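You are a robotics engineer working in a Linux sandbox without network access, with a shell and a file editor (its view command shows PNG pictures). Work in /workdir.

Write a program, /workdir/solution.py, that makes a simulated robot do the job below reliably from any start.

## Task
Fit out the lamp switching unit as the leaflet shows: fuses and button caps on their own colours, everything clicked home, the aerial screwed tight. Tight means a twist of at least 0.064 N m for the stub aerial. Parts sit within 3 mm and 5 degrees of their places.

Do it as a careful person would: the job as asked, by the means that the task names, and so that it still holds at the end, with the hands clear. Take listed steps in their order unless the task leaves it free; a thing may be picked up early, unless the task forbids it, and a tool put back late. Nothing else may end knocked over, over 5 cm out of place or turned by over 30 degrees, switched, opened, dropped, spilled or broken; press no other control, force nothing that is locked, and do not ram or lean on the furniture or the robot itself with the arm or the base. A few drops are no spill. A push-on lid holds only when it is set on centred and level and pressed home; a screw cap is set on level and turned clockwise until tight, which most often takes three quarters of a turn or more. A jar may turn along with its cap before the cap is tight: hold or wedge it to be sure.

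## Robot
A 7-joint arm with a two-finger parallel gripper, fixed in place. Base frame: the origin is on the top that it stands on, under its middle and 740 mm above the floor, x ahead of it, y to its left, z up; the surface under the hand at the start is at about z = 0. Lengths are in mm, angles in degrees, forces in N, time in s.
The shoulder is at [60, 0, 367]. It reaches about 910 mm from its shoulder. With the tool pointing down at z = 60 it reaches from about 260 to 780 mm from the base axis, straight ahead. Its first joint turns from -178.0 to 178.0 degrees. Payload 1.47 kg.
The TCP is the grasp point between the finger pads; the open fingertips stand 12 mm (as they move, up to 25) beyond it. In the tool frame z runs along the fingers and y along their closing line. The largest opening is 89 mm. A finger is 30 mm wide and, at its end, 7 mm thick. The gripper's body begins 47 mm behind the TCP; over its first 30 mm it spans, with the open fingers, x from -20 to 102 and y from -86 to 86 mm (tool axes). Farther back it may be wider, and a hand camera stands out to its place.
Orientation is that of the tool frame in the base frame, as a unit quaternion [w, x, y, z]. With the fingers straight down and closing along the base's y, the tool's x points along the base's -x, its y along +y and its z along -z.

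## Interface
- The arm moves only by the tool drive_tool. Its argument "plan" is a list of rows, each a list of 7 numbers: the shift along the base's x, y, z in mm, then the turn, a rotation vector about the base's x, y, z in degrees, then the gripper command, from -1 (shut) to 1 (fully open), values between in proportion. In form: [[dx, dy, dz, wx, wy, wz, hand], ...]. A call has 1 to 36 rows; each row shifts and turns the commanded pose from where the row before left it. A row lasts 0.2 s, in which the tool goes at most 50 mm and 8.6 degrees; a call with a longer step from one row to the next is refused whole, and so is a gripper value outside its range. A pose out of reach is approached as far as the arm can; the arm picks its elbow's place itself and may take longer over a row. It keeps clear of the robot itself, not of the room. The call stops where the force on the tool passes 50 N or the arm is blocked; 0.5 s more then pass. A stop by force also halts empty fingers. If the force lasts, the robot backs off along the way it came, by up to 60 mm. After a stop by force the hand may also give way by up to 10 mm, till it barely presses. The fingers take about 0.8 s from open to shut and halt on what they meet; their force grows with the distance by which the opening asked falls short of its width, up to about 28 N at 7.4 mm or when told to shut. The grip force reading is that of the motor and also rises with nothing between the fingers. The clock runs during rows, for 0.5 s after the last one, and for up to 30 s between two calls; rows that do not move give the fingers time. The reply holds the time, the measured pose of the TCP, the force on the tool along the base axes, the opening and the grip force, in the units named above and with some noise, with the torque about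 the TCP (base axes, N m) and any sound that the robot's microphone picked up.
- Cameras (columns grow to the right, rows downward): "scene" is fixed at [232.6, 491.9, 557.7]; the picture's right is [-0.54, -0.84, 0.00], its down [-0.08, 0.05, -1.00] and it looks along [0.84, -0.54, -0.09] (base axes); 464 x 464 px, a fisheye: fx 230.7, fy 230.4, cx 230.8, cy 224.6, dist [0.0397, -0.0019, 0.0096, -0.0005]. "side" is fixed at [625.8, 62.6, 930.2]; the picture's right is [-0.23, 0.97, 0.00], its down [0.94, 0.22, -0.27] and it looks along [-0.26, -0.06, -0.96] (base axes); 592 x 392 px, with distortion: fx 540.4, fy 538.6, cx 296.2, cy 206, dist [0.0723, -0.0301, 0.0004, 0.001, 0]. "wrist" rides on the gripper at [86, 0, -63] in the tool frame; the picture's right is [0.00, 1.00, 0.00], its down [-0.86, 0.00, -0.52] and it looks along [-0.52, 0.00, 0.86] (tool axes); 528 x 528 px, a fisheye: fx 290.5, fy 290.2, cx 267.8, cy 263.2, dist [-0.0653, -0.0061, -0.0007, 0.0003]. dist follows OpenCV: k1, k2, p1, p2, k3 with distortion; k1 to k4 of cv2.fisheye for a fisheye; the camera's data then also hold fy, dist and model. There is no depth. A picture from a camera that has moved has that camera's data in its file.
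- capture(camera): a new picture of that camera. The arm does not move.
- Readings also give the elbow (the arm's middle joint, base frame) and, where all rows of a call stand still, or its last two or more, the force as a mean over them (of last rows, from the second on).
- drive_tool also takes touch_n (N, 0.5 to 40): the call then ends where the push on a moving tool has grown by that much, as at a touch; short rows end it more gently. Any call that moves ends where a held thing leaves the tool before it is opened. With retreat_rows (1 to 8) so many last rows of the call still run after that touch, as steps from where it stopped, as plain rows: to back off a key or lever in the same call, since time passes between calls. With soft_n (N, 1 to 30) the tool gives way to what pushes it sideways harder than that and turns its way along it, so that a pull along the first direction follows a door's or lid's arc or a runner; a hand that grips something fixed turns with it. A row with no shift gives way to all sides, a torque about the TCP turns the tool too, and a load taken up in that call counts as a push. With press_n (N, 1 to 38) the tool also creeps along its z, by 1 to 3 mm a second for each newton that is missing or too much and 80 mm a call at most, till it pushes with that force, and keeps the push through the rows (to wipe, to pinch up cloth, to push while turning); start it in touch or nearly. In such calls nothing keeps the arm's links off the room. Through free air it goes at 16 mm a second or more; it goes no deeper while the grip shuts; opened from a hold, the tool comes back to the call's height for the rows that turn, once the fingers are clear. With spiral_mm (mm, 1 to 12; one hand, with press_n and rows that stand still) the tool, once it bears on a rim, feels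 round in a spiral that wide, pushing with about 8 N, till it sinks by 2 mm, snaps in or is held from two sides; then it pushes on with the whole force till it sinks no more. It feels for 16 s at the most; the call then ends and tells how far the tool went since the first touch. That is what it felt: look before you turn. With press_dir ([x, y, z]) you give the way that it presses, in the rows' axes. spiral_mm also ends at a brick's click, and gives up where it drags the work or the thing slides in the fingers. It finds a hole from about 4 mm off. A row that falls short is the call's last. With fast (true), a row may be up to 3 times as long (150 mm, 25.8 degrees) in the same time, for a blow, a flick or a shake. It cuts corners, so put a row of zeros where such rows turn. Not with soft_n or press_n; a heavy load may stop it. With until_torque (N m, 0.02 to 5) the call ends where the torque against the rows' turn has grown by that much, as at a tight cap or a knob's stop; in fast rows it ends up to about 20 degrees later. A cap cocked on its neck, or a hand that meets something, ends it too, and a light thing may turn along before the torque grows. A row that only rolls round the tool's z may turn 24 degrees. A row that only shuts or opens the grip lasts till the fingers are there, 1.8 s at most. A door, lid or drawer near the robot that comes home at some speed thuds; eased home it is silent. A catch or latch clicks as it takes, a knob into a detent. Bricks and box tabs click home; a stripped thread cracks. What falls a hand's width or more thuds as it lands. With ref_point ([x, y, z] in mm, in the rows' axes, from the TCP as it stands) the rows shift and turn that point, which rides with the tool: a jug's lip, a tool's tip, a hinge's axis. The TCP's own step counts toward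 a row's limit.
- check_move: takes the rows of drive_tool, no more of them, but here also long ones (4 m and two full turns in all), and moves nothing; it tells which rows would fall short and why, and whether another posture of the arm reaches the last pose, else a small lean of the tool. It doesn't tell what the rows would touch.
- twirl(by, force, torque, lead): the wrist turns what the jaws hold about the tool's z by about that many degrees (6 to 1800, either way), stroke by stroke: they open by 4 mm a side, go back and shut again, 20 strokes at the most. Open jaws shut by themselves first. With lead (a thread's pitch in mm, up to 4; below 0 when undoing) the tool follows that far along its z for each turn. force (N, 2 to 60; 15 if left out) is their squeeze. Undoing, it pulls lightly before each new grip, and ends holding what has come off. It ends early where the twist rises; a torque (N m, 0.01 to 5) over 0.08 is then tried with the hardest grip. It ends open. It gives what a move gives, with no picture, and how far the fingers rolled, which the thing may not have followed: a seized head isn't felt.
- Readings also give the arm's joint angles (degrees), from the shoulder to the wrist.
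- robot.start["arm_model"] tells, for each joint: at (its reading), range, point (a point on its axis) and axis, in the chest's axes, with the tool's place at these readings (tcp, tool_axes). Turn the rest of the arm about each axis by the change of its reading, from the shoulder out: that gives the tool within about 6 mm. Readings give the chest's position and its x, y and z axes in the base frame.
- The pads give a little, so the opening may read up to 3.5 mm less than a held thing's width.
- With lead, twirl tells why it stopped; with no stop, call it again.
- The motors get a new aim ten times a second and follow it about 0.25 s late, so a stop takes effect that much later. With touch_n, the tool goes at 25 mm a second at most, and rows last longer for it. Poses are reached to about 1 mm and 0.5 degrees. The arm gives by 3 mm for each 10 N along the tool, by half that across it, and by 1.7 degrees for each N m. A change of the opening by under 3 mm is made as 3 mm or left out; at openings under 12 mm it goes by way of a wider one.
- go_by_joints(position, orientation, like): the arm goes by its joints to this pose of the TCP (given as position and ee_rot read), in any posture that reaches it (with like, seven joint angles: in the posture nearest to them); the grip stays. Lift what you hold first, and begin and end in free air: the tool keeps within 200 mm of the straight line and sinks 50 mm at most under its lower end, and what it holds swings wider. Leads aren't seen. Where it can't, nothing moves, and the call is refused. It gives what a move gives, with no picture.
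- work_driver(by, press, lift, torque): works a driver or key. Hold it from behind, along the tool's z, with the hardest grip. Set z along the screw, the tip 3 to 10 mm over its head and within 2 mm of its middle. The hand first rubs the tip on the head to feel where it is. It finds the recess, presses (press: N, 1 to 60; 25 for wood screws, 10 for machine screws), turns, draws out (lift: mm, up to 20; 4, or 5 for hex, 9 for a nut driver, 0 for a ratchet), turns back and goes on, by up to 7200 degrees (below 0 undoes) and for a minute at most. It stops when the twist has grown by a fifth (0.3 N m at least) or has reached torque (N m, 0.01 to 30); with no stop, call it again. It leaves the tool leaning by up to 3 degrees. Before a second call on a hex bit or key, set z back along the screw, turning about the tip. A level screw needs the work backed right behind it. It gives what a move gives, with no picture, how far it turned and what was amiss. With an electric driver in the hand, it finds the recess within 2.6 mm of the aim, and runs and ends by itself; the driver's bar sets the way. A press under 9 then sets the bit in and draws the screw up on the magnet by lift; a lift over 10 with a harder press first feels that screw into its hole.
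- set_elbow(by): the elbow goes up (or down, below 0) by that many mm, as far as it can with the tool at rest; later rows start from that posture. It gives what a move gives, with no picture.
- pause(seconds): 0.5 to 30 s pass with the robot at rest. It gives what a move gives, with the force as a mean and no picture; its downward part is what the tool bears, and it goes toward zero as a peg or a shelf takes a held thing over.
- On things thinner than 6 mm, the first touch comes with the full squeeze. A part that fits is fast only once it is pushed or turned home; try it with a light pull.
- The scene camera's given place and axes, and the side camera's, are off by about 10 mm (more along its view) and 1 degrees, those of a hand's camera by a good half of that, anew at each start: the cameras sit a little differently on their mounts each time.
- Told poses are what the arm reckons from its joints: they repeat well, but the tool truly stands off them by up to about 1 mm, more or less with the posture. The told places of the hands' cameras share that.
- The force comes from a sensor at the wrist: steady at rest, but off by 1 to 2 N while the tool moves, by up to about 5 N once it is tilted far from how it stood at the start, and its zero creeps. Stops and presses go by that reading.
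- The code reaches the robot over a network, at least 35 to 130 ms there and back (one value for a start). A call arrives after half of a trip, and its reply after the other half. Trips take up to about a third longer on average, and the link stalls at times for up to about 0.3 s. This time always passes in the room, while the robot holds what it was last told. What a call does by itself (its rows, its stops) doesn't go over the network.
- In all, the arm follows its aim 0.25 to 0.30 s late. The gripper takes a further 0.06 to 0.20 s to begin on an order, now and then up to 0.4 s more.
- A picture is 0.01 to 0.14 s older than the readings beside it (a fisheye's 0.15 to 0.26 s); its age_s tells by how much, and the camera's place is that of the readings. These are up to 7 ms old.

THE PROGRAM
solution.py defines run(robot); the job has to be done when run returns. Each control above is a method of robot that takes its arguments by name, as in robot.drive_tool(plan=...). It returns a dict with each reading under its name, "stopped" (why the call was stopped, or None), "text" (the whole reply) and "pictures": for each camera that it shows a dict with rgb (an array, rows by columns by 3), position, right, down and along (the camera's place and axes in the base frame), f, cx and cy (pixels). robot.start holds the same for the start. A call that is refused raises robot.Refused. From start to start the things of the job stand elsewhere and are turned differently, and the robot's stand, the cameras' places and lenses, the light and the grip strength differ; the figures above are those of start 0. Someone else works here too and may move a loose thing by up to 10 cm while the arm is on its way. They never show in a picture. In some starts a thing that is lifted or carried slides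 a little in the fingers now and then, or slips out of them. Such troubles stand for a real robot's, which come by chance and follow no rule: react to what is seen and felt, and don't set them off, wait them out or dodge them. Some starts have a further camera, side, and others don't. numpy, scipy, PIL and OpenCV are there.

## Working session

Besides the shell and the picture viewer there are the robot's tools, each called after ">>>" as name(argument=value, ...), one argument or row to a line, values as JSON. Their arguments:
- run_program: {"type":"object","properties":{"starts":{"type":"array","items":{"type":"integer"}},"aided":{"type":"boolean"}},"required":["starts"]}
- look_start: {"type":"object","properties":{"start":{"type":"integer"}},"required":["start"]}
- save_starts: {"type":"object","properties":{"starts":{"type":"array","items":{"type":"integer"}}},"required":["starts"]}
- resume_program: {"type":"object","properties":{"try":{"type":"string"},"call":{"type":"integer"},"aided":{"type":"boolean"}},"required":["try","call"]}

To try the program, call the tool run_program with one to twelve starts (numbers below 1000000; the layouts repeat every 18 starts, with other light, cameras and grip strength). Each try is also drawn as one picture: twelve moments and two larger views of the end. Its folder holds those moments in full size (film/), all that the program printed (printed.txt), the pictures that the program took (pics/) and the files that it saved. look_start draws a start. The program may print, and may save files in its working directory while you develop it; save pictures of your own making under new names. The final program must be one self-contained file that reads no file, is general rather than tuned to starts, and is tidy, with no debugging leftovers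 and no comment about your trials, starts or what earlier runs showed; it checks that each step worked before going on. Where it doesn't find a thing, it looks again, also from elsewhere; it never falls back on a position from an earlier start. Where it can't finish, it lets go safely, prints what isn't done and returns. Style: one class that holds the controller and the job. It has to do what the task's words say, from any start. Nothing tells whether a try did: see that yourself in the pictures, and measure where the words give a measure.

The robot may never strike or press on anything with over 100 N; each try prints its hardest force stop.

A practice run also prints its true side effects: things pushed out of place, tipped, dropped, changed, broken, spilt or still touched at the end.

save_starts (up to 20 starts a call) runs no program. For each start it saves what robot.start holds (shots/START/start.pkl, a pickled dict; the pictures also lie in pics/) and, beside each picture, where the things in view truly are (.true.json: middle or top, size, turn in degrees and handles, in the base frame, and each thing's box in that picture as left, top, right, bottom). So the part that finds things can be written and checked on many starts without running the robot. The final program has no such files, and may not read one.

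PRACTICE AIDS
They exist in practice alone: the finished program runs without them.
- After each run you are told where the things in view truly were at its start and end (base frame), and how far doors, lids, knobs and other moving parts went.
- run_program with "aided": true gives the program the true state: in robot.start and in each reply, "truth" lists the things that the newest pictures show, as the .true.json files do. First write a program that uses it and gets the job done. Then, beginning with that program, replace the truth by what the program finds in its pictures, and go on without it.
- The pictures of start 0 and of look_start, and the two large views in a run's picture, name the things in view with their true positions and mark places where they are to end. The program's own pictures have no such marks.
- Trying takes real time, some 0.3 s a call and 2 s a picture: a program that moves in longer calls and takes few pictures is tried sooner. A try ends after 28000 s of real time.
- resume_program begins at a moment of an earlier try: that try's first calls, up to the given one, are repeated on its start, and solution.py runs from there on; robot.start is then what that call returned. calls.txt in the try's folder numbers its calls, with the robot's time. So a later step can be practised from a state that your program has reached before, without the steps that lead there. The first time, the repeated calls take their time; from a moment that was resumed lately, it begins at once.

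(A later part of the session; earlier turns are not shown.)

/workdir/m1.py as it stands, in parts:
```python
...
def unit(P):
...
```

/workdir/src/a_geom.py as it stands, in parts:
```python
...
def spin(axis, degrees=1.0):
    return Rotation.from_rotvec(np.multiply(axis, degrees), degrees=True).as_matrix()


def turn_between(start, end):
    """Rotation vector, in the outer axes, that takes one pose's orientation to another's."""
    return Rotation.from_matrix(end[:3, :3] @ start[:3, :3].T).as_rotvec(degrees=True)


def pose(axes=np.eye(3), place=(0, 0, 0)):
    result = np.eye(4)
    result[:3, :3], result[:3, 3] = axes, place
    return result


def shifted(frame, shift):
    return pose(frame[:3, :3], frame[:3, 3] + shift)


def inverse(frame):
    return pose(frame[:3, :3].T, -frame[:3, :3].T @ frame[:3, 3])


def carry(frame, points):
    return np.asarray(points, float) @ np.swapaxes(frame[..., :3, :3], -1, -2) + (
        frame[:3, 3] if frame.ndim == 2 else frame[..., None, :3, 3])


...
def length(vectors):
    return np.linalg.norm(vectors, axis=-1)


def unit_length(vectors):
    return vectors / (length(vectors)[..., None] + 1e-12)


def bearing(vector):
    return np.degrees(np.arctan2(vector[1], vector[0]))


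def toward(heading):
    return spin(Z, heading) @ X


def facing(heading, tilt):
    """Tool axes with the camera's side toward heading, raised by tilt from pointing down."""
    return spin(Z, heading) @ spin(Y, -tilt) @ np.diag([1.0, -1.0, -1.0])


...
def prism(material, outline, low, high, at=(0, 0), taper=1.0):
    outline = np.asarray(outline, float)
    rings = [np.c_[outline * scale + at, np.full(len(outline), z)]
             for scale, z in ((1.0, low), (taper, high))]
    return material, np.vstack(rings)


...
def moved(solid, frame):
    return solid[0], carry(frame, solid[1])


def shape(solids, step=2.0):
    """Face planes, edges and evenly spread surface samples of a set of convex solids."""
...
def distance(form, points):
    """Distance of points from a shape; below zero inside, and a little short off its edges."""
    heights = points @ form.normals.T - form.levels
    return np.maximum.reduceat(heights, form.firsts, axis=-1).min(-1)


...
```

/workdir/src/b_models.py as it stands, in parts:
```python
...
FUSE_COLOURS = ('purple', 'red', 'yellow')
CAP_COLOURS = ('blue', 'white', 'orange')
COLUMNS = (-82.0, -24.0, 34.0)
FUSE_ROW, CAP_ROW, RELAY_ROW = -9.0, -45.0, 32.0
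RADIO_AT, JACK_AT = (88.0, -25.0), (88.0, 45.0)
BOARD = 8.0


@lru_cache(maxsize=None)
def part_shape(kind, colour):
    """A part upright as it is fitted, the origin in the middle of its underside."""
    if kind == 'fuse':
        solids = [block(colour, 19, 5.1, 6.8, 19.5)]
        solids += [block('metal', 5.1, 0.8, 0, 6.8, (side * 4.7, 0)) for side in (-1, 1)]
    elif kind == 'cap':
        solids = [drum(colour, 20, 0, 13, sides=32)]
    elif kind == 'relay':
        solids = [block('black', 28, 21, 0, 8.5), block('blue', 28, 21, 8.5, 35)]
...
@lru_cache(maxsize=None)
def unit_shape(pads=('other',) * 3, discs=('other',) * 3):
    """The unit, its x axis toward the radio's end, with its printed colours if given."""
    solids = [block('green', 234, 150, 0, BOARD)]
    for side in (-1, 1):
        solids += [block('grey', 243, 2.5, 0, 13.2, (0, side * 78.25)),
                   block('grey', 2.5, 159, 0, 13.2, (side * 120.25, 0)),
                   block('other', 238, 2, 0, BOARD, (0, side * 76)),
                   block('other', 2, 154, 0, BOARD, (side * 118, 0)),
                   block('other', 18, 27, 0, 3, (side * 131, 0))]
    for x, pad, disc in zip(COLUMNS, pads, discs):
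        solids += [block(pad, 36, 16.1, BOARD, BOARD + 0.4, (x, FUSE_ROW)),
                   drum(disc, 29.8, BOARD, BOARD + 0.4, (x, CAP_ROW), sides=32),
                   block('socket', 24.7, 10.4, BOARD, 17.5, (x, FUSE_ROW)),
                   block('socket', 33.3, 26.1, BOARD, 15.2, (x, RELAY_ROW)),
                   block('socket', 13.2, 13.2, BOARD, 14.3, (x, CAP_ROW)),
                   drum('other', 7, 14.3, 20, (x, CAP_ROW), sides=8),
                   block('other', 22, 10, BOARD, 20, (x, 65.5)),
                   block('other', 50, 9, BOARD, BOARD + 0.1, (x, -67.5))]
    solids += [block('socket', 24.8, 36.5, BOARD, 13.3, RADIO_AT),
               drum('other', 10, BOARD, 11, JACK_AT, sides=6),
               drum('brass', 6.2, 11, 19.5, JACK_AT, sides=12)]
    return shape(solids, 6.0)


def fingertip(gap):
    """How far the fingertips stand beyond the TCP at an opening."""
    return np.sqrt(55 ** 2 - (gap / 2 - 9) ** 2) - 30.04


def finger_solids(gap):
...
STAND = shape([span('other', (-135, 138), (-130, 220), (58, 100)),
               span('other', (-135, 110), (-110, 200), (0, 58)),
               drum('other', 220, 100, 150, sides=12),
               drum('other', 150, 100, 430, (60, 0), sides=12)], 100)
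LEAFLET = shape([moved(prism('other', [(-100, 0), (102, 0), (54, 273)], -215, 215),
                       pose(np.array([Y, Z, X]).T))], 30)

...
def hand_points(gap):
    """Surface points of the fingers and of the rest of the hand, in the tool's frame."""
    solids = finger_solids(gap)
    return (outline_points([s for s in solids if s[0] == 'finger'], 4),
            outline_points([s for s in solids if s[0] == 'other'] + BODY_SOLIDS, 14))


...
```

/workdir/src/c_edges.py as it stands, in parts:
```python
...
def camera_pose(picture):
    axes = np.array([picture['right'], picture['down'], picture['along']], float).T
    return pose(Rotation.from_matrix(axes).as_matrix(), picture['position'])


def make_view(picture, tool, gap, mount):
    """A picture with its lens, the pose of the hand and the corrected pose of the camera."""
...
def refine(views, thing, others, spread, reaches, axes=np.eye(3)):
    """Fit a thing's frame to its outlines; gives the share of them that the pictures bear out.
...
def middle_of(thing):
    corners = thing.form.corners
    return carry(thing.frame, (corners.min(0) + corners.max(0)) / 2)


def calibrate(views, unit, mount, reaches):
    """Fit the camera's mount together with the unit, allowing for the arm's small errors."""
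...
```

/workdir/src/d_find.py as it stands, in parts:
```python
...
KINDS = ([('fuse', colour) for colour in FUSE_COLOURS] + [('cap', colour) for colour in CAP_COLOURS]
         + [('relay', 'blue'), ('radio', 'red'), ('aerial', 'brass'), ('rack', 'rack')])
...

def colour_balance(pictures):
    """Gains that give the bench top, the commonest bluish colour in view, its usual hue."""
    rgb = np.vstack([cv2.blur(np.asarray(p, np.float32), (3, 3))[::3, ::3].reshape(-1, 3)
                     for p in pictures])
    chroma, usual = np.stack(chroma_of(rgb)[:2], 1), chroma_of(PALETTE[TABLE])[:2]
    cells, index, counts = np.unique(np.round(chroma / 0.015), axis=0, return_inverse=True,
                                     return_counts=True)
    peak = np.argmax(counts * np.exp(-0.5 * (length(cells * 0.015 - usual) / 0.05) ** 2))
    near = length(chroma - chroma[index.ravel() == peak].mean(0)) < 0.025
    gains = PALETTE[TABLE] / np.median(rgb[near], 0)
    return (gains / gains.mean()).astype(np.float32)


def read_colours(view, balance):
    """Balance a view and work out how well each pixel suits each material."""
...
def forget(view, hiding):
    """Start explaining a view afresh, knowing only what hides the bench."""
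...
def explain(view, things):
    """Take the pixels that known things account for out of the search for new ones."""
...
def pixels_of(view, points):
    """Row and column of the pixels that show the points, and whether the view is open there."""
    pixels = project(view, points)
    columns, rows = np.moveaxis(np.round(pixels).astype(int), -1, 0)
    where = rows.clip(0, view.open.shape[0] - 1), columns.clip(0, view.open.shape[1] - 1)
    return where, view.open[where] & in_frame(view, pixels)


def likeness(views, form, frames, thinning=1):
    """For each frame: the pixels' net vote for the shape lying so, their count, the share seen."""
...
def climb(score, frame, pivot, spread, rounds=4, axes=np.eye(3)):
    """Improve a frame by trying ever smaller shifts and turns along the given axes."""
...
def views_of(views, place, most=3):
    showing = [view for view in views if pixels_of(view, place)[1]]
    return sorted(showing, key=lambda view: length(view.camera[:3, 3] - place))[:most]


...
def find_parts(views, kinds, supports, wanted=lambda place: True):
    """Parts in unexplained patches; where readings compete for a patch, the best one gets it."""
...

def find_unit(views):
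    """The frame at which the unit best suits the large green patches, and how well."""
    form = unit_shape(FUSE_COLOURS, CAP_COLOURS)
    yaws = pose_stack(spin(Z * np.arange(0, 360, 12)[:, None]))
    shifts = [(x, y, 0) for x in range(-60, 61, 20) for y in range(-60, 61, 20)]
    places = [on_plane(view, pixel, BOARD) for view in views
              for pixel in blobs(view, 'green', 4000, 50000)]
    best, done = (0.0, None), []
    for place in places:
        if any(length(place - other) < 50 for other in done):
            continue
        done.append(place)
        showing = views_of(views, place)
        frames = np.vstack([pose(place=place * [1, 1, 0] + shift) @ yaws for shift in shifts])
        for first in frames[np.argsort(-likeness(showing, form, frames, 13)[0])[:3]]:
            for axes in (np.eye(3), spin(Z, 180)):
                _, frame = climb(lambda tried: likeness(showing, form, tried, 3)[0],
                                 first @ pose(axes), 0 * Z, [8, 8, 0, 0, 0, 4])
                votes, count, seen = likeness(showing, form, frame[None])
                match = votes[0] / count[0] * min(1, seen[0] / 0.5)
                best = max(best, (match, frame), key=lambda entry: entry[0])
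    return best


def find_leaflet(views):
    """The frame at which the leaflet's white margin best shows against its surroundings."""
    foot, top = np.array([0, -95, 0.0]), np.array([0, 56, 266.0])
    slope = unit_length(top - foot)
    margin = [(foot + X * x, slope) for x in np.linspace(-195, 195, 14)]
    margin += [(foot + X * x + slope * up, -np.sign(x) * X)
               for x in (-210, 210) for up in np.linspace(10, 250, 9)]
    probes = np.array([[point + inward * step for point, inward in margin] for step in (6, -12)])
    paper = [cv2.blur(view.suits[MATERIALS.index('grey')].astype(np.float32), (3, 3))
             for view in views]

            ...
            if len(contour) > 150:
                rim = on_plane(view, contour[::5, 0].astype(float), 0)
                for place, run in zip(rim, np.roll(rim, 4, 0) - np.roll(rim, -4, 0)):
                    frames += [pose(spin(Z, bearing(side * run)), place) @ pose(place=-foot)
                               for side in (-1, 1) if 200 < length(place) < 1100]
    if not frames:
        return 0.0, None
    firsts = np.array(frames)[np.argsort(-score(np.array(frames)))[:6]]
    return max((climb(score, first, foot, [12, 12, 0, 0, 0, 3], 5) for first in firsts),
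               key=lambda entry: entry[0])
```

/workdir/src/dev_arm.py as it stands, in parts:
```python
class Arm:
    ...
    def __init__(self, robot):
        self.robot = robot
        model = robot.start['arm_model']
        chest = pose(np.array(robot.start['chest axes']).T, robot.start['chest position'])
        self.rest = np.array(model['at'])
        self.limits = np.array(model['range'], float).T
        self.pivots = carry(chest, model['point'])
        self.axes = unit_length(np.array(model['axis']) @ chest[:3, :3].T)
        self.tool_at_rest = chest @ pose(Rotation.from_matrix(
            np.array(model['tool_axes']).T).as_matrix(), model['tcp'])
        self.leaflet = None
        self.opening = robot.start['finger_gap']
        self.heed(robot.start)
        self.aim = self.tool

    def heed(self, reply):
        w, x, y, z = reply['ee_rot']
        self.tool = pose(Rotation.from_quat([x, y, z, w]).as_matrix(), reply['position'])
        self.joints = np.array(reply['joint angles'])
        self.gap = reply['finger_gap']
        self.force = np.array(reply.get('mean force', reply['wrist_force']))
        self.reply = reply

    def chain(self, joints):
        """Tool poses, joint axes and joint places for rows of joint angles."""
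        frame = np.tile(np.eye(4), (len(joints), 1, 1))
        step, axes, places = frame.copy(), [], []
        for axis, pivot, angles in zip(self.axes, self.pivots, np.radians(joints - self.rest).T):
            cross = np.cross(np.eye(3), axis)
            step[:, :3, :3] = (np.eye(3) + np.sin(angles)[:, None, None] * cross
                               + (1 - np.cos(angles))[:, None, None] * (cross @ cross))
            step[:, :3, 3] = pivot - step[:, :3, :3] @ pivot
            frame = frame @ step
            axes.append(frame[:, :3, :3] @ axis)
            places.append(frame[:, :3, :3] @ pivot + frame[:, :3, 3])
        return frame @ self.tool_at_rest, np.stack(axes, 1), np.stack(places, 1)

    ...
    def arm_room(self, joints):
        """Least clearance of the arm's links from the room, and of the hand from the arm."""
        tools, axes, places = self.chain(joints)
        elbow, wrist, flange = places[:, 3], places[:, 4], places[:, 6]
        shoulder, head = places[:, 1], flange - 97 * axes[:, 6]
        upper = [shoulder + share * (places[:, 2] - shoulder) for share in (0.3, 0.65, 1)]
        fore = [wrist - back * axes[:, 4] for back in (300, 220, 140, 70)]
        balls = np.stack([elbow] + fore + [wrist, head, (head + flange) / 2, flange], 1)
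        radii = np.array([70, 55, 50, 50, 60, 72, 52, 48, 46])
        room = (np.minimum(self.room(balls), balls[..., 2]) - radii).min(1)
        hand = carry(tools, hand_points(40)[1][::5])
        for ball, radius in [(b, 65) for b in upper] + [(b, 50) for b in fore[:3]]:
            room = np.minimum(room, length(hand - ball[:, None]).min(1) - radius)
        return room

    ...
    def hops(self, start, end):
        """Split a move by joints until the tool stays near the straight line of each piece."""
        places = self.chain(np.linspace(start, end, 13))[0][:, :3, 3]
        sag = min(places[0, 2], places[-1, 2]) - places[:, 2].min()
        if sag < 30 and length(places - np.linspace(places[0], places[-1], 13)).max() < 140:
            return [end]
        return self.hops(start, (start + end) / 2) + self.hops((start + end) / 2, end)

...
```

```bash
cd /workdir && python - <<'EOF'
s=open('src/b_models.py').read()
s=s.replace('''def unit_shape(pads=('other',) * 3, discs=('other',) * 3):
    """The unit, its x axis toward the radio's end, with its printed colours if given."""''','''def unit_shape(pads=('other',) * 3, discs=('other',) * 3, fitted=()):
    """The unit, its x axis toward the radio's end, with any printed colours and fitted parts."""''')
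s=s.replace('''    return shape(solids, 6.0)
''','''    for kind, colour, place in fitted:
        solids += [moved(solid, pose(place=place)) for solid in part_shape(kind, colour).solids]
    return shape(solids, 6.0)
''')
s=s.replace('''BOARD = 8.0
''','''BOARD = 8.0

# Per kind of part: the height of its underside when home and as it first meets its socket; how
# much of it the fingers leave free; how far the hand leans where it was picked up lying; how deep
# it has to be to stand by itself; the hardest push that it is given while held.
FITS = dict(fuse=Record(home=7.6, mouth=17.5, free=16.0, lean=31, stands=4.5, push=17),
            cap=Record(home=14.5, mouth=20.0, free=4.0, lean=33, stands=2.0, push=16),
            relay=Record(home=7.8, mouth=15.3, free=22.5, lean=37, stands=3.0, push=20),
            radio=Record(home=8.0, mouth=13.3, free=3.5, lean=33, stands=2.5, push=22),
            aerial=Record(home=14.4, mouth=21.5, free=15.5, lean=37, stands=2.8, push=7))
ROUND = ('cap', 'aerial')
''')
open('src/b_models.py','w').write(s)
s=open('src/d_find.py').read()
s=s.replace("def find_unit(views):","def find_unit(views, form):").replace("    form = unit_shape(FUSE_COLOURS, CAP_COLOURS)\n","")
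s=s.replace('''    return max((climb(score, first, foot, [12, 12, 0, 0, 0, 3], 5) for first in firsts),
               key=lambda entry: entry[0])''','''    votes, frame = max((climb(score, first, foot, [12, 12, 0, 0, 0, 3], 5) for first in firsts),
                       key=lambda entry: entry[0])
    face = Record(form=LEAFLET_FACE, frame=frame)
    refine(views, face, [], [10, 10, 0.01, 0.01, 0.01, 3], (10, 6, 3))
    return votes, face.frame''')
s=s.replace("foot, top = np.array([0, -95, 0.0]), np.array([0, 56, 266.0])","foot, top = np.array([0, -94, 2.0]), np.array([0, 56, 266.0])")
open('src/d_find.py','w').write(s)
s=open('src/b_models.py').read()
s=s.replace('''LEAFLET = shape([moved(prism('other', [(-100, 0), (102, 0), (54, 273)], -215, 215),
                       pose(np.array([Y, Z, X]).T))], 30)''','''LEAFLET, LEAFLET_FACE = (
    shape([moved(prism(material, profile, -half, half), pose(np.array([Y, Z, X]).T))], 30)
    for material, profile, half in (('other', [(-100, 0), (102, 0), (54, 273)], 215),
                                    ('white', [(-94, 2), (-93, 2), (56, 266)], 210)))''')
open('src/b_models.py','w').write(s)
EOF
cat > src/e_grips.py <<'EOF'


# ---------------------------------------------------------------- ways to hold a part

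def lowest(tool, gap):
    """The height of the fingers' lowest corner."""
    return carry(tool, fingertip_corners(round(gap, 1)))[:, 2].min()


@lru_cache(maxsize=None)
def fingertip_corners(gap):
    return np.vstack([corners for material, corners in finger_solids(gap) if material == 'finger'])


def underside(part):
    return carry(part.frame, part.form.corners)[:, 2].min()


def closing_axes(part):
    """Level lines, in a part's own axes, along which the fingers can close on it."""
    up = part.frame[2, :3]
    if part.kind not in ROUND:
        axes = [X, Y, Z]
    elif abs(up[2]) > 0.7:
        axes = [toward(angle) for angle in range(0, 180, 20)]
    else:
        axes = [unit_length(np.cross(Z, up))] + [Z] * (part.kind == 'cap')
    return [side * axis for axis in axes for side in (1, -1) if abs(axis @ up) < 0.4]


def width_along(part, axis):
    return 12.8 if part.kind == 'aerial' else float(np.ptp(part.form.corners @ axis))


def grip(part, tool, axis, cost):
    """Ways to come at a grip, with the fingers well open and barely so."""
    width = width_along(part, axis)
    rise = unit_length(0.7 * Z - tool[:3, 2])
    back = max(55, (62 - lowest(tool, width)) / rise[2])
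    path = [shifted(tool, rise * share * back + 4 * Z) for share in (1, 0.6, 0.3, 0.1, 0)] + [tool]
    cost += abs(turn_between(pose(facing(bearing(tool[:3, 3]), 15)), tool)).sum() / 200
    return [Record(path=path, gaps=[width + play], width=width, axis=axis, cost=cost + extra,
                   hold=inverse(tool) @ part.frame) for play, extra in ((12, 0), (5, 1.5))]


def fitting_grips(part):
    """Grips on a part as it lies in which it can go straight to its socket."""
    fit, up, found = FITS[part.kind], part.frame[2, :3], []
    standing = up[2] > 0.9
    if up[2] < -0.3:
        return found
    leans = (0, 15, -15, 30, -30) if standing else (fit.lean, fit.lean - 3, fit.lean + 5)
    for axis, lean, extra in itertools.product(closing_axes(part), leans, (0, 1.5, 4)):
        side = np.cross(Z, axis)
        if abs(axis[2]) > 0.5 or (not standing and side @ up < 0.8) or (part.kind, axis @ Y) in (
                ('radio', 0),) or (part.kind == 'fuse' and extra > 2):
            continue
        along = spin(axis, -lean) @ -Z if np.cross(axis, Z) @ side < 0 else spin(axis, lean) @ -Z
        axes = np.array([np.cross(axis, along), axis, along]).T
        width = width_along(part, axis)
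        tool = part.frame @ pose(axes, (fit.free + extra) * Z - fingertip(width) * along)
        short = underside(part) + (0.7 if part.kind == 'fuse' else 2.5) - lowest(tool, width)
        if not standing:
            tool = shifted(tool, tool[:3, 0] * short / tool[2, 0])
        elif short > 0:
            tool = shifted(tool, short * Z)
        if pad_cover(part, tool, axis) > 6:
            found += grip(part, tool, axis, abs(lean - leans[0]) / 12 + extra / 2)
    return found


def carrying_grips(part):
    """All grips on a part as it lies that will do to carry it somewhere better."""
    found, middle = [], middle_of(part)
    if part.kind == 'aerial':
        middle = carry(part.frame, 20 * Z)
    for axis, tilt, shift, lift in itertools.product(
            closing_axes(part), (0, 20, -20, 35, -35, 47, 58, -50), range(-20, 21, 4), (0.8, 4)):
        axes = facing(bearing(part.frame[:3, :3] @ axis) + 90, tilt)
        width = width_along(part, axis)
        tool = pose(axes, middle - fingertip(width) * axes[:, 2] + shift * axes[:, 0])
        tool = shifted(tool, (underside(part) + lift - lowest(tool, width)) * Z)
        cover = pad_cover(part, tool, axis)
        if cover > 3:
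            off_middle = max(0, abs(carry(inverse(tool), middle)[0]) - 8)
            found += grip(part, tool, axis, 20 / cover + off_middle / 8 + abs(tilt - 10) / 60
                          + 1.5 * abs(axis[2]))
    return found


def pad_cover(part, tool, axis):
    """The area of the part's flanks, in mm2, that lies under the less covered of the pads."""
    points, areas = skin(part.kind, part.colour)
    width, across = width_along(part, axis), points @ axis
    x, _, z = carry(inverse(tool) @ part.frame, points).T
    under = (abs(x) < 14.5) & (z < fingertip(width) - 1)
    middle = (across.min() + across.max()) / 2
    return min(areas[under & (side * (across - middle) > width / 2 - 1.2)].sum() for side in (1, -1))


@lru_cache(maxsize=None)
def skin(kind, colour):
    form = shape(part_shape(kind, colour).solids, 0.9)
    return form.points, form.areas


def settled(hold, axis, part):
    """A part's pose in the hand once the pads have squared and centred it."""
    along = hold[:3, :3] @ axis
    square = Rotation.align_vectors([Y * np.sign(along[1])], [along])[0].as_matrix()
    middle = middle_of(Record(form=part.form, frame=hold))
    return pose(square, middle * [1, 0, 1]) @ pose(place=-middle) @ hold


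def seatings(kind, hold, width, seat):
    """Ways to bring a held part down into a seat, which is a frame in the room."""
    fit, found = FITS[kind], []
    angles = range(0, 360, 15) if kind in ROUND else (0,) if kind == 'radio' else (0, 180)
    travel = fit.mouth - fit.home
    for angle, (short, extra) in itertools.product(angles, ((0, 0), (travel - fit.stands - 1, 3))):
        tool = seat @ pose(spin(Z, angle)) @ inverse(hold)
        top = max(travel + 45, 62 - lowest(tool, width))
        path = [shifted(tool, seat[:3, 2] * rise) for rise in (top, top / 2, travel, short)]
        cost = abs(turn_between(pose(facing(bearing(tool[:3, 3]), 0)), tool)).sum() / 200 + extra
        found.append(Record(path=path, gaps=[width, width + 7], home=tool, short=short, cost=cost))
    return found
EOF
cat > src/f_job.py <<'EOF'


# ---------------------------------------------------------------- the robot at work

class Fitter:
    """Drives the arm, keeps track of the bench and fits the parts in the leaflet's order.

    A step that doesn't work out raises RuntimeError; the part is then begun afresh.
    """

    SEEDS = np.array([(-swivel, 25, swivel, 120, roll, bend, 0) for swivel, roll, bend in (
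        (0, 0, 45), (0, 0, -45), (0, 90, 60), (0, -90, 60), (0, 160, 60), (0, -160, 60),
        (0, 80, -50), (0, -80, -50), (25, 0, 45), (-25, 0, 45))], float)
    CELLS = np.dstack(np.meshgrid(np.arange(-600, 1001, 10.0), np.arange(-1000, 1001, 10.0),
                                  indexing='ij') + (np.zeros((161, 201)),))

    def __init__(self, robot):
        self.robot = robot
        model = robot.start['arm_model']
        chest = pose(np.array(robot.start['chest axes']).T, robot.start['chest position'])
        self.rest = np.array(model['at'])
        self.limits = np.array(model['range'], float).T
        self.pivots = carry(chest, model['point'])
        self.axes = unit_length(np.array(model['axis']) @ chest[:3, :3].T)
        self.tool_at_rest = chest @ pose(Rotation.from_matrix(
            np.array(model['tool_axes']).T).as_matrix(), model['tcp'])

        self.mount, self.balance = np.eye(4), None
        self.unit = self.leaflet = self.held = None
        self.loose, self.seats, self.hints = [], [], []
        self.printed = ()
        self.bare, self.known, self.seen, self.searched = np.zeros((4,) + self.CELLS.shape[:2], bool)
        self.to_clutter = self.to_wall = np.full(self.bare.shape, 1e3)
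        self.floor = 270
        self.opening = robot.start['finger_gap']
        self.snaps = 0
        self.heed(robot.start)

    # ------------------------------------------------------------ commands and readings

    def heed(self, reply):
        w, x, y, z = reply['ee_rot']
        self.tool = pose(Rotation.from_quat([x, y, z, w]).as_matrix(), reply['position'])
        self.joints = np.array(reply['joint angles'])
        self.gap = reply['finger_gap']
        self.force = np.array(reply.get('mean force', reply['wrist_force']))
        self.snaps += any(line.startswith('heard') and ('snap' in line or 'click' in line)
                          for line in reply['text'].splitlines())
        if self.held and self.gap < self.held.width - 4:
            self.held = None
            self.expect_near(self.tool[:3, 3])
            raise RuntimeError('it slipped out of the fingers')
        return reply

    def nudge(self, shift, turn=(0, 0, 0), step=40, rests=2, **guard):
        """Shift and turn the tool, in rows of a given length; tells why it stopped short."""
        rows = int(np.clip(np.ceil(max(length(shift) / step, length(turn) / 8)), 1, 36 - rests))
        hand = [float(np.clip(2 * self.opening / 89 - 1, -1, 1))]
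        plan = [(np.append(shift, turn) / rows).tolist() + hand] * rows + [[0] * 6 + hand] * rests
        return self.heed(self.robot.drive_tool(plan=plan, **guard))['stopped']

    def move(self, target, **manner):
        return self.nudge((target - self.tool)[:3, 3], turn_between(self.tool, target), **manner)

    def creep(self, target):
        """Go to a pose through space that ought to be free, ready to stop at a touch."""
        if self.move(target, touch_n=8) or length((target - self.tool)[:3, 3]) > 3:
            raise RuntimeError('the hand was held up on its way')

    def settle(self, target):
        for _ in range(3):
            shift, turn = (target - self.tool)[:3, 3], turn_between(self.tool, target)
            if abs(shift).max() < 0.2 and abs(turn).max() < 0.3:
                break
            self.nudge(0.8 * shift, 0.8 * turn)

    def set_hand(self, opening):
        if abs(opening - self.opening) > 1:
            self.opening = opening
            self.nudge(0 * Z, rests=2)

    def rise(self):
        """Lift the hand, and what it holds, clear of all that lies on the bench."""
        short = self.floor + 8 - carry(self.tool, self.outline_of_hand())[:, 2].min()
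        if short > 3:
            ways = [short * Z, short * Z - self.tool[:3, 2] * short]
            self.nudge(max(ways, key=lambda way: min(
                15, self.room(carry(shifted(self.tool, way), self.outline_of_hand())).min())))

    # ------------------------------------------------------------ the arm's kinematics

    def chain(self, joints):
        """Tool poses, joint axes and joint places for rows of joint angles."""
        frame = np.tile(np.eye(4), (len(joints), 1, 1))
        step, axes, places = frame.copy(), [], []
        for axis, pivot, angles in zip(self.axes, self.pivots, np.radians(joints - self.rest).T):
            cross = np.cross(np.eye(3), axis)
            step[:, :3, :3] = (np.eye(3) + np.sin(angles)[:, None, None] * cross
                               + (1 - np.cos(angles))[:, None, None] * (cross @ cross))
            step[:, :3, 3] = pivot - step[:, :3, :3] @ pivot
            frame = frame @ step
            axes.append(frame[:, :3, :3] @ axis)
            places.append(frame[:, :3, :3] @ pivot + frame[:, :3, 3])
        return frame @ self.tool_at_rest, np.stack(axes, 1), np.stack(places, 1)

    def solve(self, targets, seeds, rounds):
        """Joint angles for tool poses, the elbow kept as in the seeds, and which ones will do."""
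        joints = np.array(seeds, float)
        for remaining in range(rounds, -1, -1):
            tools, axes, places = self.chain(joints)
            turns = Rotation.from_matrix(targets[:, :3, :3] @ tools[:, :3, :3].swapaxes(1, 2))
            errors = np.c_[(targets - tools)[:, :3, 3] / 200, turns.as_rotvec()]
            if remaining == 0:
                break
            slopes = np.concatenate(
                [np.cross(axes, tools[:, None, :3, 3] - places) / 200, axes], 2)
            hold = np.diag([0, 0, 0.02 if remaining > 4 else 0.001, 0, 0, 0, 0])
            pull = np.radians(seeds - joints) @ hold * (remaining > 4)
            steps = np.degrees(np.linalg.solve(
                slopes @ slopes.swapaxes(1, 2) + hold + np.eye(7) * 1e-3,
                slopes @ errors[..., None] + pull[..., None])[..., 0])
            joints += steps / np.maximum(1, abs(steps).max(1) / 25)[:, None]
            joints[:, 4::2] = (joints[:, 4::2] + 180) % 360 - 180
            joints[:, 3] = np.maximum(joints[:, 3], 33)
        inside = ((joints > self.limits[0] + 5) & (joints < self.limits[1] - 5)).all(1)
        return joints, inside & (length(errors) < 0.004) & (self.arm_room(joints) > 8)

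    def strain(self, joints):
        """How awkward postures are: twisted, near a joint's limit or with the wrist straight."""
        slack = np.minimum(joints - self.limits[0], self.limits[1] - joints)
        return (abs(joints[:, 2]) / 40 + abs(joints[:, 4]) / 150
                + (np.maximum(0, 22 - slack) / 14).sum(1) + np.maximum(0, 1 - abs(joints[:, 5]) / 15))

    def reachable(self, ways):
        """Those of the ways that the arm can follow, each with its best first posture."""
        firsts, lasts = (np.repeat([way.path[end] for way in ways], len(self.SEEDS), 0)
                         for end in (0, -1))
        seeds = np.tile(self.SEEDS, (len(ways), 1))
        seeds[:, 0] += bearing((firsts[:, :3, 3] - 200 * firsts[:, :3, 2] - self.pivots[0]).T)
        starts, good = self.solve(firsts, seeds, 28)
        ends, also = self.solve(lasts, starts, 10)
        costs = ((self.strain(starts) + self.strain(ends)) / 2 + abs(ends - starts).max(1) / 60
                 + abs(starts - self.joints).max(1) / 200)
        costs[~(good & also) | (abs(ends - starts).max(1) > 45)] = np.inf
        for way, cost, postures in zip(ways, costs.reshape(len(ways), -1),
                                       starts.reshape(len(ways), -1, 7)):
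            way.posture, way.total = postures[cost.argmin()], way.cost + cost.min()
        return sorted((way for way in ways if way.total < np.inf), key=lambda way: way.total)

    # ------------------------------------------------------------ keeping clear

    def cell_of(self, points):
        index = np.round((points[..., :2] - self.CELLS[0, 0, :2]) / 10).astype(int)
        return tuple(np.moveaxis(index.clip(0, np.array(self.bare.shape) - 1), -1, 0))

    def room(self, points):
        """Distance of points from the tall things: stand, leaflet, wall and other gear."""
        cell, heights = self.cell_of(points), points[..., 2]
        room = np.minimum(distance(STAND, points), self.to_wall[cell] - 50 * (heights > 130))
        room = np.minimum(room, np.maximum(self.to_clutter[cell], heights - 115))
        if self.leaflet:
            room = np.minimum(room, distance(LEAFLET, carry(inverse(self.leaflet.frame), points)))
        return room

    def arm_room(self, joints):
        """Least clearance of the arm's links from the room, and of the hand from the arm."""
        tools, axes, places = self.chain(joints)
        elbow, wrist, flange = places[:, 3], places[:, 4], places[:, 6]
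        shoulder, head = places[:, 1], flange - 97 * axes[:, 6]
        upper = [shoulder + share * (places[:, 2] - shoulder) for share in (0.3, 0.65, 1)]
        fore = [wrist - back * axes[:, 4] for back in (300, 220, 140, 70)]
        balls = np.stack([elbow] + fore + [wrist, head, (head + flange) / 2, flange], 1)
        radii = np.array([70, 55, 50, 50, 60, 72, 52, 48, 46])
        room = (np.minimum(self.room(balls), balls[..., 2] - 25) - radii).min(1)
        hand = carry(tools, hand_points(40)[1][::5])
        for ball, radius in [(b, 65) for b in upper] + [(b, 50) for b in fore[:3]]:
            room = np.minimum(room, length(hand - ball[:, None]).min(1) - radius)
        return room

    def outline_of_hand(self):
        fingers, body = hand_points(round(self.gap))
        held = [carry(self.held.hold, self.held.form.corners)] if self.held else []
        return np.vstack([fingers[::12], body[::3], fingertip_corners(round(self.gap))] + held)

    def leeway(self, way, things):
        """The least room to spare round the hand along a way."""
        room = np.inf
        for gap in way.gaps:
            for points, margin in zip(hand_points(round(gap)), (0.6, 5)):
                points = carry(np.array(way.path), points).reshape(-1, 3)
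                room = min(room, self.room(points[::2]).min() - 10,
                           points[:, 2].min() - 6 if margin > 1 else np.inf)
                low = points[points[:, 2] < 85]
                for thing in things:
                    local, corners = carry(inverse(thing.frame), low), thing.form.corners
                    near = ((local > corners.min(0) - 9) & (local < corners.max(0) + 9)).all(1)
                    if near.any():
                        room = min(room, distance(thing.form, local[near]).min() - margin)
                    if room < 0:
                        return room
        return room

    def feasible(self, ways, things):
        """Those of the ways that are clear of the things and within reach, the best first."""
        def clear():
            for way in sorted(ways, key=lambda way: way.cost):
                room = self.leeway(way, things)
                if room >= 0:
                    way.cost += max(0, 1 - room / 2)
                    yield way

        candidates = clear()
        while batch := list(itertools.islice(candidates, 14)):
            yield from self.reachable(batch)

    def leg_is_clear(self, start, end):
        """Whether a straight move in joint angles keeps its distance, or gains it in time."""
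        joints = np.linspace(start, end, int(abs(end - start).max() / 3) + 3)
        points = carry(self.chain(joints)[0], self.outline_of_hand())
        room = np.minimum(self.room(points), points[..., 2] - self.floor + 10).min(1)
        room = np.minimum(room, self.arm_room(joints))
        travelled = np.linspace(0, abs(end - start).max(), len(joints))
        wanted = np.minimum(room[0] + 0.3 * travelled, room[-1] + 0.3 * travelled[::-1]) - 3
        return (room >= np.minimum(wanted, 20)).all()

    def routes(self, goal):
        """Lists of postures that lead to the goal by clear straight moves in joint angles."""
        def raised(joints, by):
            return joints - by * np.array([0, 1, 0, 0.4, 0, -0.6, 0])

        random = np.random.default_rng(0)
        detours = [(), (6,), (14,), (6, 6), (14, 14), (25, 25), (40, 40)]
        for attempt, lifts in enumerate(detours + list(random.uniform(5, 45, (80, 2)))):
            start = self.joints
            bases = [(start + goal) / 2] if len(lifts) == 1 else [start, goal]
            scatter = np.array([12, 8, 0, 15, 15, 20, 0]) * (attempt >= len(detours))
            vias = [np.clip(raised(base, by) + random.normal(size=7) * scatter,
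                            self.limits[0] + 8, self.limits[1] - 8) for base, by in zip(bases, lifts)]
            stops = [start] + vias + [goal]
            if vias and (self.arm_room(np.array(vias)).min() < 20 or any(
                    self.room(carry(tool, self.outline_of_hand())).min() < 20
                    or carry(tool, self.outline_of_hand())[:, 2].min() < self.floor + 10
                    for tool in self.chain(np.array(vias))[0])):
                continue
            if all(self.leg_is_clear(a, b) for a, b in zip(stops, stops[1:])):
                yield [hop for a, b in zip(stops, stops[1:]) for hop in self.hops(a, b)]

    def hops(self, start, end):
        """Split a move by joints until the tool stays near the straight line of each piece."""
        places = self.chain(np.linspace(start, end, 13))[0][:, :3, 3]
        sag = min(places[0, 2], places[-1, 2]) - places[:, 2].min()
        if sag < 30 and length(places - np.linspace(places[0], places[-1], 13)).max() < 140:
            return [end]
        return self.hops(start, (start + end) / 2) + self.hops((start + end) / 2, end)

    def is_near(self, way):
        return (length((way.path[0] - self.tool)[:3, 3]) < 35
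                and abs(way.posture - self.joints).max() < 25)

    def travel(self, way):
        """Bring the tool to the first pose of a way."""
        if self.is_near(way):
            return self.creep(way.path[0])
        self.rise()
        for route in itertools.islice(self.routes(way.posture), 8):
            frames = list(self.chain(np.array(route))[0][:-1]) + [way.path[0]]
            try:
                for joints, frame in zip(route, frames):
                    x, y, z, w = Rotation.from_matrix(frame[:3, :3]).as_quat().tolist()
                    if self.heed(self.robot.go_by_joints(
                            position=frame[:3, 3].tolist(), orientation=[w, x, y, z],
                            like=joints.tolist()))['stopped']:
                        raise RuntimeError('the arm was stopped on its way')
                return None
            except self.robot.Refused:
                continue
        raise RuntimeError('the arm found no way there')

    # ------------------------------------------------------------ looking

    def photograph(self):
        picture = self.heed(self.robot.capture(camera='wrist'))['pictures']['wrist']
        view = make_view(picture, self.tool, self.gap, self.mount)
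        if self.balance is not None:
            read_colours(view, self.balance)
            forget(view, [self.leaflet] if self.leaflet else [])
        return view

    def aim_at(self, place, reach, heading=None):
        """Move so that the camera looks at a place; tells whether it could."""
        heading = bearing(place) if heading is None else heading
        ways = []
        for turn, tilt, far in itertools.product(
                range(-180, 180, 30), (20, 0, 35, 50, 65, -20), (1, 1.3, 1.7)):
            tool = pose(facing(heading + turn, tilt))
            sight = (tool @ self.lens_place)[:3, 2]
            tool[:3, 3] = place - sight * reach * far - (tool @ self.lens_place)[:3, 3]
            hidden = self.room(place - sight * np.linspace(25, reach * far, 12)[:, None]).min() < 3
            if not hidden and carry(tool, self.outline_of_hand())[:, 2].min() > self.floor + 8:
                ways.append(Record(path=[tool], gaps=[self.gap],
                                   cost=abs(turn) / 50 + abs(tilt - 20) / 30 + 4 * (far - 1)))
        for way in itertools.islice(self.feasible(ways, []), 3):
            try:
                self.travel(way)
                return True
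            except RuntimeError:
                if self.hints and not self.held and self.opening == 0:
                    raise
        return False

    def in_hand(self):
        return [Record(form=self.held.form, frame=self.tool @ self.held.hold)] if self.held else []

    def dress_unit(self):
        fitted = tuple((seat.kind, seat.colour, seat.place) for seat in self.seats if seat.filled)
        self.unit.form = unit_shape(*self.printed, fitted)

    def sees_unit(self, view):
        """Whether a view shows the unit where it was; if so, its frame is brought up to date."""
        trial = Record(form=self.unit.form, frame=self.unit.frame)
        support = refine([view], trial, self.in_hand(), [3, 3, 0.7, 0.15, 0.15, 1], (6, 3, 2, 2))
        votes, count, _ = likeness([view], trial.form, trial.frame[None], 2)
        if support < 0.35 or votes[0] < 0.1 * count[0]:
            return False
        level = trial.frame @ pose(place=BOARD * Z)
        self.unit.frame = pose(spin(Z, bearing(level[:3, 0])), level[:3, 3] - BOARD * Z)
        return True

    def follow_unit(self):
        """Find the unit again after it has been moved."""
        for turn, reach in ((0, 300), (60, 380), (-60, 380), (150, 380)):
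            place = self.unit.frame[:3, 3]
            if self.aim_at(place, reach, bearing(place) + turn):
                view = self.photograph()
                match, frame = find_unit([view], self.unit.form)
                if match > 0.2:
                    self.unit.frame = frame
                    if self.sees_unit(view):
                        self.bare &= self.off_unit(self.CELLS) > 0
                        return
        raise RuntimeError('the unit is not to be seen')

    def off_unit(self, places):
        return (abs(carry(inverse(self.unit.frame), places)[..., :2]) - [124, 82]).max(-1)

    def take_stock(self, views, kinds=KINDS, wanted=None, on_unit=False):
        """Note the loose parts and the free bench top that some views show."""
        for view in views:
            explain(view, [self.unit] + [thing for thing in self.loose if thing.kind == 'rack'])
        if any(thing.kind == 'rack' for thing in self.loose):
            kinds = [kind for kind in kinds if kind[0] != 'rack']
        found = find_parts(
            views, kinds, lambda place: [0] if self.off_unit(place) > 0 else [BOARD, 16],
            lambda place: (on_unit or self.off_unit(place) > 0) and (not wanted or wanted(place)))
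        for part in found:
            part.views = views_of(views, middle_of(part), 2)
            self.polish(part)
            self.loose = [other for other in self.loose if other.kind == 'rack'
                          or length(middle_of(other) - middle_of(part)) > 16] + [part]
        for view in views:
            where, shown = pixels_of(view, self.CELLS)
            ranges = length(self.CELLS - view.camera[:3, 3])
            shown &= ranges < 900
            self.bare |= shown & (view.floor[where] > 0.4)
            self.known |= shown & (view.ground[where] > 0.3)
            self.seen |= shown
            self.searched |= shown & (ranges < 400)
        self.chart()
        return found

    def chart(self):
        """Work out where other gear stands on the bench, and where the bench ends at the wall."""
        def away_from(mask):
            return 10 * cv2.distanceTransform((~mask).astype(np.uint8), cv2.DIST_L2, 5) - 5

        def broad(mask, cells):
            return cv2.morphologyEx(mask.astype(np.uint8), cv2.MORPH_OPEN, np.ones((cells, cells)))

        _, labels, stats, _ = cv2.connectedComponentsWithStats(broad(self.bare, 3))
        top = np.isin(labels, 1 + np.flatnonzero(stats[1:, 4] > 0.1 * stats[1:, 4].max()))
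        hull = cv2.convexHull(cv2.findNonZero(top.astype(np.uint8)))
        self.bench = cv2.fillConvexPoly(np.zeros(top.shape, np.uint8), hull, 1) > 0
        along, behind, _ = np.moveaxis(carry(inverse(self.leaflet.frame), self.CELLS), -1, 0)
        self.to_wall = away_from((~self.bench & (behind > 0) & self.seen)
                                 | (behind > 150 + 0.3 * abs(along)))
        self.to_clutter = away_from(broad(self.bench & self.seen & ~self.known, 7) > 0)

    def is_propped(self, part):
        """Whether a part may rest on something other than the bench top."""
        corners = carry(part.frame, part.form.corners) * [1, 1, 0]
        return any(distance(thing.form, carry(inverse(thing.frame), corners)).min() < 1
                   for thing in [self.unit] + self.loose
                   if thing is self.unit or thing.kind == 'rack' != part.kind)

    def polish(self, part):
        """Fit a loose part's frame to its edges in its views."""
        others = [self.unit] + [thing for thing in self.loose if thing is not part
                                and 16 < length(middle_of(thing) - middle_of(part)) < 110]
        spread = ([3, 3, 3, 12, 12, 8] if self.is_propped(part) and len(part.views) > 1
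                  else [3, 3, 0.01, 0.01, 0.01, 8])
        part.support = refine(part.views, part, others, spread, (4, 3, 2, 2))

    def survey(self):
        """Look over the bench from above, find the unit and leaflet, and true the camera."""
        picture = self.robot.start['pictures']['wrist']
        self.lens_place = inverse(self.tool) @ camera_pose(picture)
        views = [make_view(picture, self.tool, self.gap, self.mount)]
        self.nudge(max(0, 320 - self.tool[2, 3]) * Z)
        side = 1 if self.joints[6] > 0 else -1
        for azimuths in ((-75, -40, -5, 30, 65), (100, 135, -110, -145)):
            for azimuth in azimuths:
                ways = [Record(path=[pose(facing(azimuth + side * turn, 0),
                                          400 * toward(azimuth) + 320 * Z)], gaps=[89], cost=0)
                        for turn in (155,)]
                for way in self.feasible(ways, []):
                    self.travel(way)
                    views.append(self.photograph())
            if self.balance is None:
                self.balance = colour_balance([view.rgb for view in views])
                for view in views:
                    read_colours(view, self.balance)
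                    forget(view, [])
            (match, unit), (votes, leaflet) = find_unit(views, unit_shape()), find_leaflet(views)
            if match > 0.25 and votes > 25:
                break
        else:
            raise RuntimeError('the unit or its leaflet is not to be seen')
        self.unit = Record(form=unit_shape(), frame=unit)
        self.leaflet = Record(form=LEAFLET, frame=leaflet)
        self.floor = 130
        self.study_unit(views)

    def study_unit(self, views):
        """Read the unit's colours and calibrate the camera on it, from several sides."""
        place = self.unit.frame[:3, 3] + BOARD * Z
        close = [self.photograph() for turn in (150, 75, 0, -90)
                 if self.aim_at(place, 300 if turn == 150 else 270, bearing(place) + turn)]
        close += views_of(views, place)

        def votes(*printed):
            return likeness(close, unit_shape(*printed), self.unit.frame[None])[0][0]

        pads = max(itertools.permutations(FUSE_COLOURS), key=votes)
        discs = max(itertools.permutations(CAP_COLOURS), key=lambda order: votes(pads, order))
        self.printed = pads, discs
        rows = (('fuse', pads, FUSE_ROW), ('cap', discs, CAP_ROW), ('relay', ['blue'] * 3, RELAY_ROW))
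        seats = [(kind, colour, (x, y)) for kind, colours, y in rows
                 for colour, x in zip(colours, COLUMNS)]
        seats += [('radio', 'red', RADIO_AT), ('aerial', 'brass', JACK_AT)]
        self.seats = [Record(kind=kind, colour=colour, place=at + (FITS[kind].home,), filled=False,
                             form=part_shape(kind, colour)) for kind, colour, at in seats]
        self.dress_unit()
        self.mount = calibrate(close, self.unit, self.mount, (12, 8, 5, 3, 2, 2))
        views += close[:4]
        views = list({id(view): view for view in views}.values())
        for view in views:
            view.camera = view.told @ self.mount
            forget(view, [])
        self.leaflet.frame = find_leaflet(views)[1]
        for view in views:
            explain(view, [self.leaflet])
        self.take_stock(views)
        self.floor = 52
EOF
echo done
```

```text
done
```

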